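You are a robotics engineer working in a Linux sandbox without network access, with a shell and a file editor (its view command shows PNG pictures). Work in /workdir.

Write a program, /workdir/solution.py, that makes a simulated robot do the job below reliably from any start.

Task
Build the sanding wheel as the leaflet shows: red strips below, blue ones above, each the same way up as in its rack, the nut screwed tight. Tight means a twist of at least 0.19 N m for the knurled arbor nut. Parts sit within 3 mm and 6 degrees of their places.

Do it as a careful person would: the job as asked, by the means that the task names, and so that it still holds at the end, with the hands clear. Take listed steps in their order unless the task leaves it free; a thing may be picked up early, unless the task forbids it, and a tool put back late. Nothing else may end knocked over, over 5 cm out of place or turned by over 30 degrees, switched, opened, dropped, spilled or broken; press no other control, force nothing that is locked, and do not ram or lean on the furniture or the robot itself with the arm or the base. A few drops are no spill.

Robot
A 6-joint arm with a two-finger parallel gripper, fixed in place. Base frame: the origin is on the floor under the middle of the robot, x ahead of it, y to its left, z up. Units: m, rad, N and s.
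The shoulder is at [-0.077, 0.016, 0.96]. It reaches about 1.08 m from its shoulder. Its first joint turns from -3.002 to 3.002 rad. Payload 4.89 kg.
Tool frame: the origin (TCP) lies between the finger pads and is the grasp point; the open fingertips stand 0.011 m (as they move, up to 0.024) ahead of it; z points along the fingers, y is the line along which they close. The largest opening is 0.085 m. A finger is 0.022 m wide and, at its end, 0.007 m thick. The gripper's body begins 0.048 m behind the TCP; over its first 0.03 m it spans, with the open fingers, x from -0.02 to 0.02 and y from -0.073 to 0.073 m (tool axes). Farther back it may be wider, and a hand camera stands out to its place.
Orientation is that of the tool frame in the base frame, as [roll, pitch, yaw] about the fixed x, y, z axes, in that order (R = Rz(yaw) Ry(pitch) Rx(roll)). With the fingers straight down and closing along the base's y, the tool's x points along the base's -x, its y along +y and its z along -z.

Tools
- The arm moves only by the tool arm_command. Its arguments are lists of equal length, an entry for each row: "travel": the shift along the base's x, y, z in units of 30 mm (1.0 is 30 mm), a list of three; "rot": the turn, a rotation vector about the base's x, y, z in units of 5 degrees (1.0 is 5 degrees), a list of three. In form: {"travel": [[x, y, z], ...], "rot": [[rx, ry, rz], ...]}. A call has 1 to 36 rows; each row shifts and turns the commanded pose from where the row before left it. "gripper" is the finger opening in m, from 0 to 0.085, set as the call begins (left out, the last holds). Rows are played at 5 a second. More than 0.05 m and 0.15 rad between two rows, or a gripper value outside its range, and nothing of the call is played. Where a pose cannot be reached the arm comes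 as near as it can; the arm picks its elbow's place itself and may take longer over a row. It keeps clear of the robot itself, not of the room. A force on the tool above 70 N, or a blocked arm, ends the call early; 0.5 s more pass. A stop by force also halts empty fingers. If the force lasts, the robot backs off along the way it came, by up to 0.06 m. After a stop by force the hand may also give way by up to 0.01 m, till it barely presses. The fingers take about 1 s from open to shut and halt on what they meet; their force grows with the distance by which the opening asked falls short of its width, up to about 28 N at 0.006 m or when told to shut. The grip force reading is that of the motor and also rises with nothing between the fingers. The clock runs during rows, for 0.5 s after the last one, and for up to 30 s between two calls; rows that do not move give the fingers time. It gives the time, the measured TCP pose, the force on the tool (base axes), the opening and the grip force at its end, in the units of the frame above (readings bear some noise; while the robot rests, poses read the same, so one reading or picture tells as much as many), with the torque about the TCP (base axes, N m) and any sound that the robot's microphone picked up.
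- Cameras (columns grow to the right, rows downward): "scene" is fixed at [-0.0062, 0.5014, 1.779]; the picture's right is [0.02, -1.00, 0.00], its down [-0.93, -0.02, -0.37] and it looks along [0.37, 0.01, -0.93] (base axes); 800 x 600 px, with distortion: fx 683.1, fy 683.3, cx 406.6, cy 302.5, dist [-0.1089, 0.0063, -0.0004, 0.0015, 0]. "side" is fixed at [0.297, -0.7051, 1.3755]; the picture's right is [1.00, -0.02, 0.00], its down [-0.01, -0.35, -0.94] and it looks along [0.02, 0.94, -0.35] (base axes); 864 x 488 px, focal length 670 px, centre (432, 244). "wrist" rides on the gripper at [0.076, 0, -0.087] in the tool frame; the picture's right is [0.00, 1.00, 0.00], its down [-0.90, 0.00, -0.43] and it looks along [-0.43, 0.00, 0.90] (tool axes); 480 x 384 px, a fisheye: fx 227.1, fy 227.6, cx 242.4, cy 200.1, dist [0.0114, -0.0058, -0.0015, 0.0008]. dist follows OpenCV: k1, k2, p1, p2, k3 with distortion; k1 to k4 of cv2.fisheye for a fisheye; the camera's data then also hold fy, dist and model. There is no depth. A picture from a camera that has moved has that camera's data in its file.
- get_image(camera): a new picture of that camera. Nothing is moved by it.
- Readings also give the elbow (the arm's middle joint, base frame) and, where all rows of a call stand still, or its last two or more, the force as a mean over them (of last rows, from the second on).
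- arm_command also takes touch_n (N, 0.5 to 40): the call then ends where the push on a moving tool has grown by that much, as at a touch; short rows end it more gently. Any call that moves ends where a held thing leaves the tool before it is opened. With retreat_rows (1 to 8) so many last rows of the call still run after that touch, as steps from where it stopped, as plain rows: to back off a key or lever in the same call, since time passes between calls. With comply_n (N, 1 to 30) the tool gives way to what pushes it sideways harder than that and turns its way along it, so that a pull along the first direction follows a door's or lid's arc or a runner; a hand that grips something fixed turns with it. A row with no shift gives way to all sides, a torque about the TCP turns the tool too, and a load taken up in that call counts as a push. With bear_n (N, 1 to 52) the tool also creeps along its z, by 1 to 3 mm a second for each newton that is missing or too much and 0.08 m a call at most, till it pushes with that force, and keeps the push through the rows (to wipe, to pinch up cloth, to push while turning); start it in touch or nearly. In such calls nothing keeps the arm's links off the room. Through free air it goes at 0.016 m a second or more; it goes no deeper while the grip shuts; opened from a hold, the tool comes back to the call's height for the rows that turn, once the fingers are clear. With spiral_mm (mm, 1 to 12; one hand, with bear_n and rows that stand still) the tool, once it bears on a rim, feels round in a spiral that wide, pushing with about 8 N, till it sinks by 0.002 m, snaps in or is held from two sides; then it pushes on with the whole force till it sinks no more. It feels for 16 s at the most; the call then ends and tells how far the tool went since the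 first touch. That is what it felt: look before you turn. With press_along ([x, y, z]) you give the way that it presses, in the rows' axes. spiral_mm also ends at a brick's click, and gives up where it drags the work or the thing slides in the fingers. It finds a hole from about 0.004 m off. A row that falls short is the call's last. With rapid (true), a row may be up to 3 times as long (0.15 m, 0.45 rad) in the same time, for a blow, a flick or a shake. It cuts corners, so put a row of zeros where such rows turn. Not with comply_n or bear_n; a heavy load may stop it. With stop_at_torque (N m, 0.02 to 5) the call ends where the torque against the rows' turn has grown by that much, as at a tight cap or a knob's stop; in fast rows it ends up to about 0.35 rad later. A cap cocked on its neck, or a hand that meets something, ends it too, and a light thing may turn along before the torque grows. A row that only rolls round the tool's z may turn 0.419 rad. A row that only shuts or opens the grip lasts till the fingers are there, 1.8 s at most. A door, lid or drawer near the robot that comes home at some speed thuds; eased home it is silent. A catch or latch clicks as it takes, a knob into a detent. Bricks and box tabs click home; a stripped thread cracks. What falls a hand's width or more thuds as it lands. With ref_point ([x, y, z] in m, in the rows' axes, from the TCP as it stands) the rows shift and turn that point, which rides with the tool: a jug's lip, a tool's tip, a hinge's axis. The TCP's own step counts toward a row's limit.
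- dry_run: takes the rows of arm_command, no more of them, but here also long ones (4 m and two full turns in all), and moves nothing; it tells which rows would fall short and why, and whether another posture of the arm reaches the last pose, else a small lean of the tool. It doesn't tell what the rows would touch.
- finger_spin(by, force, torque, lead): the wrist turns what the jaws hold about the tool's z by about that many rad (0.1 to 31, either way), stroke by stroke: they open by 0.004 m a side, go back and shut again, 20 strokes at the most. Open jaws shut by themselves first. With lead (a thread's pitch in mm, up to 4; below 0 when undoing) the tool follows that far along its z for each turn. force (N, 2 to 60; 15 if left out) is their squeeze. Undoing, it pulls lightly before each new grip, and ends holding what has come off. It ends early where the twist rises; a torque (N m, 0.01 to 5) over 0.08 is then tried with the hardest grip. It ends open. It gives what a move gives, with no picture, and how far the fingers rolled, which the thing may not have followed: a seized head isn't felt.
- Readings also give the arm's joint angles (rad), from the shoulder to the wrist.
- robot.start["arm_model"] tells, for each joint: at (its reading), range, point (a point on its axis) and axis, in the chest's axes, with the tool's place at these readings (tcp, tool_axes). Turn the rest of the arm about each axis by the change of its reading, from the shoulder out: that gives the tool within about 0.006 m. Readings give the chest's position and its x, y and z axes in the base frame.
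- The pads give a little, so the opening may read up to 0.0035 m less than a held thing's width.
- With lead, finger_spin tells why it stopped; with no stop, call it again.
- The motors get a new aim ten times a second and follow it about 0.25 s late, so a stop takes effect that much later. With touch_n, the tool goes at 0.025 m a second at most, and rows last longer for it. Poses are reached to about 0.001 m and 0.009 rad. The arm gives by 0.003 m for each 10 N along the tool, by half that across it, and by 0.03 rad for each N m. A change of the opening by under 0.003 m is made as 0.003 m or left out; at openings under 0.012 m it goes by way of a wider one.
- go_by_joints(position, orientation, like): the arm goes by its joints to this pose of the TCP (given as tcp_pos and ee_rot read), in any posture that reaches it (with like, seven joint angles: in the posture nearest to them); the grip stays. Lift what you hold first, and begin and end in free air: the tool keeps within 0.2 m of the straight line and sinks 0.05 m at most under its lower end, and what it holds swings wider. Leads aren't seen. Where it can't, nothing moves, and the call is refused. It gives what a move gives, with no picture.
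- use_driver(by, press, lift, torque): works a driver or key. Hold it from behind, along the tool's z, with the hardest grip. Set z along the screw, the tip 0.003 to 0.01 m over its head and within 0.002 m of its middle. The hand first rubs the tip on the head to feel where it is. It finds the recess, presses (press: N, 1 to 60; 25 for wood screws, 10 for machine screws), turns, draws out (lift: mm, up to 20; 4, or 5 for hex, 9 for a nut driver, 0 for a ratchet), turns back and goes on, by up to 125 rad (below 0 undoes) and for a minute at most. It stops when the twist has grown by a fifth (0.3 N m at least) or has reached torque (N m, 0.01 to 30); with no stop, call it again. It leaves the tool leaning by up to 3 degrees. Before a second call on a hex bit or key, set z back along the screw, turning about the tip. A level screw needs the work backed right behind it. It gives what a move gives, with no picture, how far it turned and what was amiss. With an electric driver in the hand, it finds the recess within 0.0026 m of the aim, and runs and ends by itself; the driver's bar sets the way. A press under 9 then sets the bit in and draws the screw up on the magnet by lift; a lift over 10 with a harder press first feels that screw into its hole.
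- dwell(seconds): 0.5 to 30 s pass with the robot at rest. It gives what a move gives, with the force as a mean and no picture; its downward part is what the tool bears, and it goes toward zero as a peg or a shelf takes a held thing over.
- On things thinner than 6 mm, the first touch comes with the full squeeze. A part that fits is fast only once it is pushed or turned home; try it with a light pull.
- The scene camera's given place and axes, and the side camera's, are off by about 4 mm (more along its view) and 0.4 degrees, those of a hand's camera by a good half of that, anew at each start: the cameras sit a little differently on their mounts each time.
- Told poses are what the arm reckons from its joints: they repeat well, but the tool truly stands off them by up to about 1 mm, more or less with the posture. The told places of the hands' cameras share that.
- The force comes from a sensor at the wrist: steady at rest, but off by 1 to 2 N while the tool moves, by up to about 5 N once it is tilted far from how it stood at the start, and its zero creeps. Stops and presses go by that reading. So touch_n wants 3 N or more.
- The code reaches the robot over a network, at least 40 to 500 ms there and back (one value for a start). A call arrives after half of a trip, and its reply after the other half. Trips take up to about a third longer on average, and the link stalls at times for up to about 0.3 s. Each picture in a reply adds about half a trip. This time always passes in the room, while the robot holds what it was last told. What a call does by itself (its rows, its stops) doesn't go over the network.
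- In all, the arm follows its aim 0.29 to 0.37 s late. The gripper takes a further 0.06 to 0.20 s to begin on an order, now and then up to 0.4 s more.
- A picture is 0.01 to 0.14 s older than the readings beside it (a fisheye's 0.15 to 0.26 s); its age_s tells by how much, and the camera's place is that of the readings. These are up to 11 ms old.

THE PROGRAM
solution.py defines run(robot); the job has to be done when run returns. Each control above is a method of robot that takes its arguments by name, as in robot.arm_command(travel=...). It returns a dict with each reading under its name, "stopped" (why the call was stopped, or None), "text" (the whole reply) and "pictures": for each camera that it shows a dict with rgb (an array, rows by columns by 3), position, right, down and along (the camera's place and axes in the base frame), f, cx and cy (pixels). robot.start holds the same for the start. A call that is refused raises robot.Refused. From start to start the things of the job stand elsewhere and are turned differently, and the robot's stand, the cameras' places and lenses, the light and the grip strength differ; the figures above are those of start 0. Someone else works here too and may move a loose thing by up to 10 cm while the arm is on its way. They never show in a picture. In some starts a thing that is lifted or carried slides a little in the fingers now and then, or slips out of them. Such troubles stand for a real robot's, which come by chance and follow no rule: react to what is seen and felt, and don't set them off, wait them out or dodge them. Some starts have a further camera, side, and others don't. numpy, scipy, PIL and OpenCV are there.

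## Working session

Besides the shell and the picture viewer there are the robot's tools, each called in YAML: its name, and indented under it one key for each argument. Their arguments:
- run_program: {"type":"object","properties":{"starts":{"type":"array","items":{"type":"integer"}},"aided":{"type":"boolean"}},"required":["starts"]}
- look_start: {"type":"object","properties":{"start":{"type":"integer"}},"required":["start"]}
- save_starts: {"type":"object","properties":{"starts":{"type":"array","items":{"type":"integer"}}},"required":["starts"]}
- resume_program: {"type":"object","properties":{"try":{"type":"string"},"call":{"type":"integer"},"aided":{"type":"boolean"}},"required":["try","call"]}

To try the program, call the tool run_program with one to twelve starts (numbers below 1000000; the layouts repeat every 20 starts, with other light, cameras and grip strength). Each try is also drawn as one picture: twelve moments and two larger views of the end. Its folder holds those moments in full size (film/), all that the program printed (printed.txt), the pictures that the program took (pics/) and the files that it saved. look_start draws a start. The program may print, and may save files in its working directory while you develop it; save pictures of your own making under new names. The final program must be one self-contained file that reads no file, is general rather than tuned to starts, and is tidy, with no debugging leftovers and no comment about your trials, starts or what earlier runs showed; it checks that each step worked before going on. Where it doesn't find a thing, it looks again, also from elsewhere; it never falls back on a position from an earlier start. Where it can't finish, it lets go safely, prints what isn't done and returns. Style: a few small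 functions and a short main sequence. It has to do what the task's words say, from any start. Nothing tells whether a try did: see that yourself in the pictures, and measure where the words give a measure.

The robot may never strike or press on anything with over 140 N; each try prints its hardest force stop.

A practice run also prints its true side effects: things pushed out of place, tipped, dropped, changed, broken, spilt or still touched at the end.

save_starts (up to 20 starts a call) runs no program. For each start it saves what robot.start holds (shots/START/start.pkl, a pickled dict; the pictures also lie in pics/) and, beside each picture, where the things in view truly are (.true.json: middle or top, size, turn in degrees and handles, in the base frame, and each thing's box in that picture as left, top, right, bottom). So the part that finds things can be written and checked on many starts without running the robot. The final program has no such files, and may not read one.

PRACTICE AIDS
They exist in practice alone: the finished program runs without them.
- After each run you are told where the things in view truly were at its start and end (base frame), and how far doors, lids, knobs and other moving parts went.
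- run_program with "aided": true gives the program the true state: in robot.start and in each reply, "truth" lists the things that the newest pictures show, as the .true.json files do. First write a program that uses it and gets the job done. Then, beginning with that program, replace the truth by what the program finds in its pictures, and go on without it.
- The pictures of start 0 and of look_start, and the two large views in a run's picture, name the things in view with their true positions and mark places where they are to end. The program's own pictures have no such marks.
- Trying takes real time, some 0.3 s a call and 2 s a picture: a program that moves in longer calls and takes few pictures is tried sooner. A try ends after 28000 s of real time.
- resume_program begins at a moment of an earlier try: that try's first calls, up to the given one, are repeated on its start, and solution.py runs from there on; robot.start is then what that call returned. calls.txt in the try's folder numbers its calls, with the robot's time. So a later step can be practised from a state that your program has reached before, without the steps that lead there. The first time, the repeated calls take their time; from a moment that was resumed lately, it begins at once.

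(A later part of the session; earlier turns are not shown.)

```bash
cd /workdir; ls; wc -l src/*.py; cat build.sh; cat src/a_core.py
```

```text
__pycache__
arbors.pkl
body.py
build.sh
dev.py
devlib.py
e1.py
ed.py
exp.py
exp_head.py
fitdev.py
geo.py
lib.py
m1.py
mkexp.py
nt.sh
old016.py
over.pkl
pics
runs
shots
solution.py
src
src_021
st.pkl
start0
t1.py
t10.py
t11.py
t12.py
t13.py
t14.py
t15.py
t16.py
t17.py
t18.py
t19.py
t2.py
t20.py
t21.py
t22.py
t23.py
t24.py
t25.py
t26.py
t27.py
t28.py
t29.py
t3.py
t30.py
t31.py
t32.py
t33.py
t34.py
t35.py
t4.py
t5.py
t6.py
t7.py
t8.py
t9.py
truth.py
v
vw.py
  319 src/a_core.py
  103 src/a_match.py
  102 src/b_arm.py
  150 src/c_find.py
  130 src/d_room.py
  135 src/e_bench.py
  324 src/f_moves.py
 1263 total
#!/bin/bash
cd /workdir
if [ "$1" = final ]; then cat src/[a-z]_*.py | grep -v '#dbg' > solution.py; else cat src/[a-z]_*.py dev.py > solution.py; fi
python3 -m py_compile solution.py && wc -l solution.py
"""Builds the sanding wheel: disc, hub, six red strips, disc, hub, six blue strips, disc, nut.

Poses are 4 x 4 matrices in the base frame. A part's frame lies in its top face, z up.
"""
import collections
import contextlib
import functools
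import itertools
from dataclasses import dataclass

import cv2
import numpy as np
from scipy import ndimage
from scipy.spatial.transform import Rotation

MM, DEG = 1e-3, np.pi / 180

# Sizes of the kit.
TABLE = 0.740
COLLAR, HEX_TOP, STUD_TOP = 0.8103, 0.902, 0.927
RADIUS = {"disc": 28 * MM, "hub": 28 * MM, "nut": 17.5 * MM}
HEIGHT = {"disc": 8 * MM, "hub": 36 * MM, "nut": 18.5 * MM, "red": 34.5 * MM, "blue": 34.5 * MM}
POCKET = (17.55 * MM, 22.3 * MM)
STRIP_LENGTH = {"red": 50 * MM, "blue": 36 * MM}
STRIP_WIDTH, SPINE, SLOT = 8 * MM, 18 * MM, 17.9 * MM
RACK_FLOOR, RACK_PITCH = 0.746, 38 * MM
KIT_REACH = 0.44  # farther than this to either side of the arbor stand the things of other jobs
TILT = {"disc": 35, "hub": 35, "nut": 0, "red": 0, "blue": 0}  # degrees; keeps the palm off the stud
PAD_PLACE = {0: 0, 12: 3.5 * MM, 24: -5 * MM, 35: -7.7 * MM}  # where a ring lies across the pads at each tilt
SLACK = 13 * MM  # how much wider than a part the fingers open
SEATED = {"disc": 3 * MM, "hub": 3 * MM, "red": 3 * MM, "blue": 3 * MM, "nut": 12 * MM}  # the nut: on its thread
PITCH, TIGHT = 1.25, 0.32  # mm and N m
LEAFLET_WIDTH, LEAFLET_LENGTH, LEAFLET_SLOPE = 0.42, 0.30, 60 * DEG


class Trouble(Exception):
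    """A step did not work."""


@dataclass(eq=False)
class Thing:
    kind: str
    pose: np.ndarray

    @property
    def middle(self):
        return (self.pose @ middle_of(self.kind))[:3, 3]

    @property
    def upright(self):
        return self.pose[2, 2] > np.cos(5 * DEG)


# ---------------------------------------------------------------- geometry

def pose(position=(0, 0, 0), turn=(0, 0, 0)):
    T = np.eye(4)
    T[:3, :3] = Rotation.from_rotvec(turn).as_matrix()
    T[:3, 3] = position
    return T


def flat(x, y, z, yaw=0.0):
    return pose((x, y, z), (0, 0, yaw))


def downward(position, heading, tilt=0.0):
    """Tool pose with the camera's side toward heading; tilt leans the hand away from there."""
    return flat(*position, heading) @ pose(turn=(np.pi, 0, 0)) @ pose(turn=(0, tilt, 0))


def raised(T, rise):
    return pose((0, 0, rise)) @ T


def at_height(T, z):
    return raised(T, z - T[2, 3])


def inv(T):
    return np.linalg.inv(T)


def apply(T, points):
    return np.asarray(points) @ T[:3, :3].T + T[:3, 3]


def yaw_of(T):
    return np.arctan2(T[1, 0], T[0, 0])


def turn_between(A, B):
    return Rotation.from_matrix(B[:3, :3] @ A[:3, :3].T).as_rotvec()


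def wrap(angle, period=2 * np.pi):
    return (angle + period / 2) % period - period / 2


def unit(angle):
    return np.array([np.cos(angle), np.sin(angle), 0.0])


def apart(A, B):
    return np.hypot(*(A[:2, 3] - B[:2, 3]))


# ---------------------------------------------------------------- pictures

def camera_pose(data):
    u, _, vt = np.linalg.svd(np.column_stack([data["right"], data["down"], data["along"]]))
    T = pose(data["position"])
    T[:3, :3] = u @ vt
    return T


class Picture:
    def __init__(self, data, correction=np.eye(4)):
        self.data = data
        self.rgb = data["rgb"].astype(np.float32)
        self.camera = camera_pose(data) @ correction
        self.layers = {}

    def project(self, points, camera=None):
        x, y, z = np.moveaxis(apply(inv(self.camera if camera is None else camera), points), -1, 0)
        data, k = self.data, self.data.get("dist", np.zeros(5))
        if data.get("model") == "fisheye":
            r = np.hypot(x, y) + 1e-12
            t = np.arctan2(r, z)
            s = t * np.polyval([k[3], k[2], k[1], k[0], 1], t * t) / r
            a, b, seen = x * s, y * s, t < 60 * DEG
        else:
            x, y = x / np.maximum(z, MM), y / np.maximum(z, MM)
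            r2 = x * x + y * y
            s = np.polyval([k[4], k[1], k[0], 1], r2)
            a = x * s + 2 * k[2] * x * y + k[3] * (r2 + 2 * x * x)
            b = y * s + k[2] * (r2 + 2 * y * y) + 2 * k[3] * x * y
            seen = r2 < 1.2
        pixels = np.stack([data["f"] * a + data["cx"], data.get("fy", data["f"]) * b + data["cy"]], -1)
        return np.where(seen[..., None], pixels - 0.5, -1000.0)

    def layer(self, name):
        """The picture as a map of one quality, with channels last."""
        if name not in self.layers:
            r, g, b = np.moveaxis(self.rgb, -1, 0)
            value = {"rgb": lambda: self.rgb,
                     "linear": lambda: 400 * (self.rgb / 255) ** 2.2,
                     "log": lambda: 60 * np.log(self.rgb.mean(2) + 12),
                     "yellow": lambda: 250 * (g - b) / (g + b + 30),
                     "red": lambda: 250 * (r - g - np.maximum(g - b, 0)) / (r + g + 30),
                     "blue": lambda: 200 * (b - r) / (b + r + 30)}[name]()
            self.layers[name] = np.ascontiguousarray(np.atleast_3d(value), np.float32)
        return self.layers[name]

    def sample(self, name, pixels):
        u, v = np.moveaxis(pixels.astype(np.float32), -1, 0)
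        return np.atleast_3d(cv2.remap(self.layer(name), u, v, cv2.INTER_CUBIC, borderValue=(np.nan,) * 3))


# ---------------------------------------------------------------- outlines of the parts
# An outline is a list of (layer, edges); each row of edges is a point and the edge's direction.

def line(a, b, count):
    a, b = np.array(a, float) * MM, np.array(b, float) * MM
    t = 0.1 + 0.8 * (np.arange(count)[:, None] + 0.5) / count
    return np.hstack([a + t * (b - a), np.tile((b - a) / np.linalg.norm(b - a), (count, 1))])


def arc(radius, z, count, first=0.0, last=2 * np.pi):
    t = first + (np.arange(count) + 0.5) / count * (last - first)
    c, s = np.cos(t), np.sin(t)
    return np.column_stack([radius * MM * c, radius * MM * s, 0 * t + z * MM, -s, c, 0 * t])


def moved(T, edges):
    return np.hstack([apply(T, edges[:, :3]), edges[:, 3:] @ T[:3, :3].T])


def around(edges, count):
    return np.vstack([moved(flat(0, 0, 0, 2 * np.pi * k / count), edges) for k in range(count)])


def unhidden(edges, eye, radius, low, high):
    """The edges that an upright cylinder on the z axis (sizes in mm) does not hide from the eye."""
    rays = eye - edges[:, :3]
    z = np.linspace(low, high, 40)[:, None] * MM
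    t = (z - edges[:, 2]) / rays[:, 2]
    inside = np.hypot(edges[:, 0] + t * rays[:, 0], edges[:, 1] + t * rays[:, 1]) < radius * MM
    return edges[~(inside & (t > 0)).any(0)]


def facing(edges, eye):
    """How far the eye stands outside the upright wall under each edge (anticlockwise edges)."""
    return ((eye - edges[:, :3])[:, :2] * edges[:, [4, 3]] * [1, -1]).sum(1)


def arbor_outline(eye):
    """The arbor's frame lies on the table, x along the lugs of its block."""
    collar, top = (COLLAR - TABLE) / MM, (HEX_TOP - TABLE) / MM
    block, rim = around(line((31.8, -31.8, 42), (31.8, 31.8, 42), 14), 4), arc(22.8, collar, 48)
    lugs = around(np.vstack([line((53.7, -11.8, 7), (53.7, 11.8, 7), 6), line((53.7, 11.8, 7), (32, 11.8, 7), 6),
                             line((32, -11.8, 7), (53.7, -11.8, 7), 6)]), 2)
    low = np.vstack([block[facing(block, eye) < 5 * MM], unhidden(lugs, eye, 35, 8, 42)])
    low = np.vstack([unhidden(low, eye, 24.5, 43, collar), rim[facing(rim, eye) < 8 * MM]])
    low = unhidden(unhidden(low, eye, 11, collar, top), eye, 7.5, top, 187)
    if np.hypot(*eye[:2]) < 30 * MM:
        return [("rgb", low)]
    foot = around(line((8, -4.6, collar), (8, 4.6, collar), 4), 6)
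    front = facing(foot, eye)[::4] > 0
    corners = around(line((8, 4.6, collar), (8, 4.6, top), 16), 6)[np.repeat(front != np.roll(front, -1), 16)]
    tip = arc(4, (STUD_TOP - TABLE) / MM, 16)
    return [("rgb", np.vstack([low, foot[facing(foot, eye) > 10 * MM], corners, tip]))]


def disc_outline(eye):
    top, bottom = arc(27.9, 0, 60), arc(27.9, -8, 60)
    return [("rgb", np.vstack([top[facing(top, eye) < 10 * MM], bottom[facing(top, eye) > 50 * MM], arc(9.5, 0, 30)]))]


def nut_outline(eye):
    top = arc(17.4, 0, 48)
    return [("log", np.vstack([top[facing(top, eye) < 10 * MM], arc(5.15, 0, 20)]))]


def silhouette(kind):
    def outline(eye):
        top, bottom = arc(RADIUS[kind] / MM, 0, 48), arc(RADIUS[kind] / MM, -HEIGHT[kind] / MM, 48)
        return [("log", np.vstack([top[facing(top, eye) < 0], bottom[facing(top, eye) > 0]]))]
    return outline


def pocket_edges():
    a, b = POCKET[0] / MM, POCKET[1] / MM
    return np.vstack([line((a, -5.3, 0), (a, -2.5, 0), 2), line((a, 2.5, 0), (a, 5.3, 0), 2),
                      line((a, 5.3, 0), (b, 5.3, 0), 3), line((b, -5.3, 0), (a, -5.3, 0), 3),
                      line((b, 5.3, 0), (b, 2.6, 0), 2), line((b, -2.6, 0), (b, -5.3, 0), 2),
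                      line((b, 2.6, 0), (27.8, 2.6, 0), 3), line((27.8, -2.6, 0), (b, -2.6, 0), 3)])


def hub_outline(eye):
    """The hub's x axis runs through a slot and a flat of its bore."""
    rim = around(arc(27.85, 0, 10, 0.16, np.pi / 3 - 0.16), 6)
    bore = around(line((9.1, -4.5, 0), (9.1, 4.5, 0), 4), 6)
    return [("log", np.vstack([rim[facing(rim, eye) < 5 * MM], around(pocket_edges(), 6), bore]))]


def strip_outline(colour, layer):
    """A strip's frame lies on top of the end of its head, x toward the flap."""
    face = np.vstack([line((0, -4, -34), (0, 4, -34), 10)] + [line((0, y, -34), (0, y, 0), 10) for y in (-4, 4)])
    spine = np.vstack([line((18, -1.5, 0), (18, 1.5, 0), 8)] + [line((11, y, 0), (18, y, 0), 3) for y in (-4, 4)])
    return lambda eye: [(layer, face), (colour, spine)]


OUTLINE = {"disc": disc_outline, "hub": hub_outline, "nut": nut_outline,
           "red": strip_outline("red", "red"), "blue": strip_outline("blue", "blue")}


# ---------------------------------------------------------------- fitting outlines to pictures

def find_edges(picture, layer, edges, reach):
    """For each edge: the nearest strong step across it in the picture, its normal and a weight."""
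    pixels = picture.project(edges[:, :3])
    along = picture.project(edges[:, :3] + edges[:, 3:] * 0.1 * MM) - pixels
    along /= np.linalg.norm(along, axis=1, keepdims=True) + 1e-9
    normal = along[:, ::-1] * [-1, 1]
    s = np.arange(-reach - 1, reach + 1.01, 0.25)
    across = pixels[:, None] + s[:, None] * normal[:, None]
    profile = sum(picture.sample(layer, across + k * along[:, None]) for k in (-0.7, 0, 0.7)) / 3
    step, s = np.nan_to_num(np.linalg.norm(profile[:, 4:] - profile[:, :-4], axis=2)), s[2:-2]
    before, here, after = step[:, :-4], step[:, 2:-2], step[:, 4:]
    peak = (here >= step[:, 1:-3]) & (here >= step[:, 3:-1]) & (here > before) & (here > after)
    best = np.argmax(peak * here * np.exp(-0.5 * (s[2:-2] / reach) ** 2), axis=1)
    a, b, c, peak = (v[np.arange(len(best)), best] for v in (before, here, after, peak))
    shift = s[best + 2] + 0.25 * np.clip((a - c) / np.minimum(a - 2 * b + c, -1e-6), -2, 2)
    return pixels + shift[:, None] * normal, normal, peak * np.clip((b - 2) / 16, 0, 1)


def fit(pictures, outline, T, spread, reaches=(5, 3, 2, 1.5), camera_spread=(0,) * 6):
    """Moves the pose T till the outline lies on the pictures' edges.

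    spread: how far T may be off, along (mm) and about (degrees) its axes; camera_spread likewise
    for the camera. Returns the pose, the share of the outline that was seen, and the camera's shift.
    """
    scale = np.r_[spread, camera_spread] * np.tile([MM] * 3 + [DEG] * 3, 2)
    free, x = np.flatnonzero(scale), np.zeros(12)
    cameras = [picture.camera for picture in pictures]

    def poses(x):
        v = x * scale
        return T @ pose(v[:3], v[3:6]), pose(v[6:9], v[9:])

    def misses(x):
        part, shift = poses(x)
        return np.concatenate([((p.project(apply(part, e[:, :3]), c @ shift) - found) * normal).sum(1)
                               for p, c, e, found, normal, _ in marks])

    for reach in reaches:
        (part, shift), marks = poses(x), []
        for picture, camera in zip(pictures, cameras):
            picture.camera = camera @ shift
            for layer, edges in outline(apply(inv(part), picture.camera[:3, 3])):
                if len(edges):
                    marks.append((picture, camera, edges) + find_edges(picture, layer, moved(part, edges), reach))
        strength = np.concatenate([mark[-1] for mark in marks])
        slope = np.column_stack([(misses(x + 1e-3 * np.eye(12)[i]) - misses(x)) / 1e-3 for i in free])
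        slope[np.abs(slope).max(1) > 1e4] = 0
        miss = misses(x)
        for _ in range(8):
            weight = strength / (1 + (miss / (reach / 4)) ** 2) / 0.6 ** 2
            change = -np.linalg.solve(slope.T * weight @ slope + np.eye(len(free)), slope.T * weight @ miss + x[free])
            x[free] += change
            miss = miss + slope @ change
    part, shift = poses(x)
    return part, float(np.mean((strength > 0.2) & (np.abs(miss) < 0.7))), shift


def best_of(pictures, outline, guesses, spread, reaches=(4, 2.5, 1.5)):
    fits = [fit(pictures, outline, T, spread, reaches)[:2] for T in guesses]
    return max(fits, key=lambda result: result[1], default=(None, 0.0))
```

```bash
cd /workdir; cat src/a_match.py src/b_arm.py
```

```text
# ---------------------------------------------------------------- matching the faces of the parts

def size_of(kind):
    length, width = (2 * RADIUS[kind],) * 2 if kind in RADIUS else (STRIP_LENGTH[kind], STRIP_WIDTH)
    return np.array([length, width, HEIGHT[kind]])


def middle_of(kind):
    return pose((STRIP_LENGTH.get(kind, 0) / 2, 0, -HEIGHT[kind] / 2))


def points_of(thing):
    """Points round the top and the bottom of a thing."""
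    if thing.kind in RADIUS:
        top = arc(RADIUS[thing.kind] / MM, 0, 16, -np.pi / 16, 31 * np.pi / 16)[:, :3]
    else:
        top = np.array([(x, y, 0) for x in np.linspace(0, STRIP_LENGTH[thing.kind], 4) for y in (-4 * MM, 4 * MM)])
    return apply(thing.pose, np.vstack([top, top - (0, 0, HEIGHT[thing.kind])]))


@functools.cache
def rests(kind):
    """The ways in which a part can lie on the level z = 0, the nearest to upright first."""
    turns = [(0, 0, 0), (90, 0, 0), (-90, 0, 0), (0, -90, 0), (0, 90, 0), (180, 0, 0)]
    turns = {"disc": turns[::5], "hub": turns[::5] + turns[1:2], "nut": turns[:2]}.get(kind, turns)
    poses = [pose(turn=np.multiply(turn, DEG)) @ inv(middle_of(kind)) for turn in turns]
    return [raised(T, -points_of(Thing(kind, T))[:, 2].min()) for T in poses]


@functools.cache
def skin(kind):
    """Points on a part's faces, from its middle; their normals times their areas; which of them are not bristles."""
    cells, size = np.arange(1, 61)[:, None] * (0.8192, 0.6710, 0.5497) % 1 - 0.5, size_of(kind)
    if kind in RADIUS:
        ways = np.array([unit(2 * np.pi * share) for share in cells[:, 0]])
        faces = [(ways * np.sqrt(0.56 + 0.88 * cells[:, 1:2]) / 2 + (0, 0, side / 2), 0 * ways + (0, 0, 0.7 * side))
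                 for side in (-1, 1)] + [(ways / 2 + cells * (0, 0, 1), np.pi * ways)]
    else:
        faces = [(np.where(normal, normal / 2, cells), 0 * cells + normal) for normal in np.vstack([np.eye(3), -np.eye(3)])]
    points, normals = (np.vstack(column) for column in zip(*faces))
    body = ((points[:, 0] + 0.5) * size[0] < SPINE) | (normals[:, 1] < 0) | (kind in RADIUS)
    plain = body | (points[:, 1] > -0.25)  # the edge of the backing blurs into the bristles
    return (points * size)[plain], (normals * size.prod() / size / len(cells))[plain], body[plain]


def evidence(picture, kind, table):
    """For each pixel, up to 1: how much it looks like bristles, and like the body of this kind of part."""
    r, g, b = np.moveaxis(np.log(cv2.GaussianBlur(picture.rgb, (0, 0), 0.6) / table + 0.05), -1, 0)
    bristles = np.min([g - b - 0.15, 0.43 * (g - b) - r + g, r - g + 0.12, 0.25 - g], axis=0) / 0.035
    if kind in RADIUS:
        body = np.minimum(g / 0.1 - 2.5 if kind == "disc" else -g / 0.2 - 2, 3 - np.abs(r - b) / 0.08)
    else:
        body = picture.layer(kind)[..., 0] / {"red": 20, "blue": 15}[kind] - 2
    return np.clip(np.dstack([bristles, body]), -0.6, 1).astype(np.float32)


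def agreement(picture, maps, faces, middles):
    """For each pose of the part's middle: the solid angle that looks like it less that which does not; and its whole."""
    points, areas, body = faces
    turns = np.swapaxes(middles[:, :3, :3], 1, 2)
    points = points @ turns + middles[:, None, :3, 3]
    rays = picture.camera[:3, 3] - points
    angles = np.maximum((areas @ turns * rays).sum(2), 0) / (rays * rays).sum(2) ** 1.5
    seen = cv2.remap(maps, picture.project(points).astype(np.float32), None, cv2.INTER_LINEAR)
    return np.array([(angles * np.where(body, seen[..., 1], seen[..., 0])).sum(1), angles.sum(1)])


def match(views, kind, guesses, spread, outside=-1.0, count=300, rounds=9):
    """Tries poses round the guesses, ever nearer to the best ones, against views of (picture, evidence).

    spread: mm along and degrees about the base axes; outside: the part is hidden up to this x.
    Returns the pose, its agreement (up to 1) and its score.
    """
    faces = [column[apply(middle_of(kind), skin(kind)[0])[:, 0] > outside] for column in skin(kind)]
    random, middles = np.random.default_rng(0), np.array(guesses) @ middle_of(kind)
    for k in range(rounds):
        steps = random.normal(size=(count, 6)) * spread * np.repeat([MM, DEG], 3) * 0.68 ** k
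        trials = random.choice(middles, count)
        trials[:, :3, :3] = Rotation.from_rotvec(steps[:, 3:]).as_matrix() @ trials[:, :3, :3]
        trials[:, :3, 3] += steps[:, :3]
        middles = np.vstack([middles, trials])
        score, whole = sum(agreement(picture, maps, faces, middles) for picture, maps in views)
        best = np.argsort(-score)[:count // 20]
        middles = middles[best]
    return middles[0] @ inv(middle_of(kind)), score[best[0]] / (whole[best[0]] + 1e-9), score[best[0]]


def how_it_lies(views, kind, point):
    """The thing that lies near the point in any way, or None; to lie plainly on the table is the likelier."""
    fits, yaws = [], np.arange(0, 360, 30) * DEG
    for rest in rests(kind):
        for odds, z, spread in ((1.1, TABLE, (10, 10, 0, 0, 0, 15)), (1, max(TABLE, point[2] - 0.01), (9, 9, 9, 20, 20, 15))):
            T, share, score = match(views, kind, [flat(*point[:2], z, yaw) @ rest for yaw in yaws], spread)
            fits.append((odds * score, share, T))
    _, share, T = max(fits, key=lambda entry: entry[0])
    note("lies", kind, share, T, [round(1e3 * f[0]) for f in fits])  #dbg
    if kind in RADIUS and T[2, 2] < 0:
        T = T @ pose((0, 0, -HEIGHT[kind]), (np.pi, 0, 0))
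    if T[2, 2] > np.cos(7 * DEG):
        T = flat(*(T @ middle_of(kind))[:3, 3], yaw_of(T)) @ inv(middle_of(kind))
    return Thing(kind, T) if share > 0.4 else None


# ---------------------------------------------------------------- the arm

def fingertip(width):
    """How far the fingertips stand ahead of the TCP at this opening."""
    return 0.011 + 0.935 * (np.sqrt(0.0571 ** 2 - (width / 2 - 0.0049) ** 2) - 0.043)


def base_and_roll(T):
    """The angles of the arm's first and last joints at this tool pose."""
    x, y, _ = T[:3, 3] - 0.242 * T[:3, 2] - (0.06, 0, 0)
    base = np.arctan2(y, x) - np.arcsin(min(1, 0.134 / np.hypot(x, y)))
    link = np.cross(unit(base + np.pi / 2), T[:3, 2])
    return base, np.arctan2(np.cross(link, T[:3, 0]) @ T[:3, 2], link @ T[:3, 0])


def sweep(start, end):
    """Poses from start to end, turning the way round that the last joint allows."""
    rough = np.subtract(*np.subtract(base_and_roll(end), base_and_roll(start)))
    spin = rough + wrap(yaw_of(end) - yaw_of(start) - rough)
    lean = turn_between(inv(end) @ flat(0, 0, 0, spin) @ start, np.eye(4))
    offset = end[:3, 3] - start[:3, 3]
    count = int(max(np.linalg.norm(offset) / 0.04, np.hypot(spin, np.linalg.norm(lean)) / 0.13) + 1)
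    poses = [flat(0, 0, 0, s * spin) @ start @ pose(turn=s * lean) for s in np.linspace(0, 1, count + 1)]
    for k, T in enumerate(poses):
        T[:3, 3] = start[:3, 3] + offset * k / count
    return poses


def rows_along(poses):
    return np.array([np.r_[B[:3, 3] - A[:3, 3], turn_between(A, B)] for A, B in zip(poses, poses[1:])])


def as_arguments(rows):
    return {"travel": (rows[:, :3] / 0.03).tolist(), "rot": (rows[:, 3:] / (5 * DEG)).tolist()}


class Arm:
    STEP = np.repeat([MM, DEG / 2], 3)  # the arm takes its aim in these steps

    def __init__(self, robot):
        self.robot, self.reply = robot, robot.start
        tool = pose(self.reply["tcp_pos"])
        tool[:3, :3] = Rotation.from_matrix(np.transpose(self.reply["arm_model"]["tool_axes"])).as_matrix()
        self.mount = inv(tool) @ camera_pose(self.reply["pictures"]["wrist"])
        self.correction = np.eye(4)
        self.held = None  # a thing with its pose in the tool frame

    @property
    def tool(self):
        T = pose(self.reply["tcp_pos"])
        T[:3, :3] = Rotation.from_euler("xyz", self.reply["ee_rot"]).as_matrix()
        return T

    @property
    def carried(self):
        return self.tool @ self.held.pose

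    @property
    def width(self):
        return self.reply["width"]

    def look(self, camera="wrist"):
        reply = self.robot.get_image(camera=camera)
        data = reply["pictures"][camera]
        picture = Picture(data, self.correction if camera == "wrist" else np.eye(4))
        picture.tool = camera_pose(data) @ inv(self.mount)
        keep(self, picture, reply)  #dbg
        return picture

    def play(self, rows, rest=2, **options):
        """Plays rows of (shift, turn); tells whether they ran to their end."""
        rows = np.vstack([np.reshape(rows, (-1, 6)), np.zeros((rest, 6))])
        for first in range(0, len(rows), 36):
            self.reply = self.robot.arm_command(**as_arguments(rows[first:first + 36]), **options)
            trace(self)  #dbg
            if self.held and self.width < span(self.held.kind, self.held.pose) - 0.005:
                kind, self.held = self.held.kind, None
                raise Trouble(f"the {kind} part is not in the fingers")
            if self.reply["stopped"] or "out of reach" in self.reply["text"]:
                return False
        return True

    def reaches(self, poses):
        rows = rows_along([poses[round(k)] for k in np.linspace(0, len(poses) - 1, min(len(poses), 37))])
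        return "every row is in reach" in self.robot.dry_run(**as_arguments(rows))["text"]

    def move(self, change, step=0.03, **options):
        """Shifts and turns by whole steps, along a straight line."""
        change = np.round(change / self.STEP) * self.STEP
        count = int(max(np.linalg.norm(change[:3]) / step, np.linalg.norm(change[3:]) / 0.13) + 0.999) or 1
        return self.play([change / count] * count, **options)

    def go(self, target, **options):
        return self.move(rows_along([self.tool, target])[0], **options)

    def rise(self, height, **options):
        return self.move(np.r_[0, 0, height, 0, 0, 0], **options)

    def grip(self, width):
        self.play([], rest=3, gripper=width)
```

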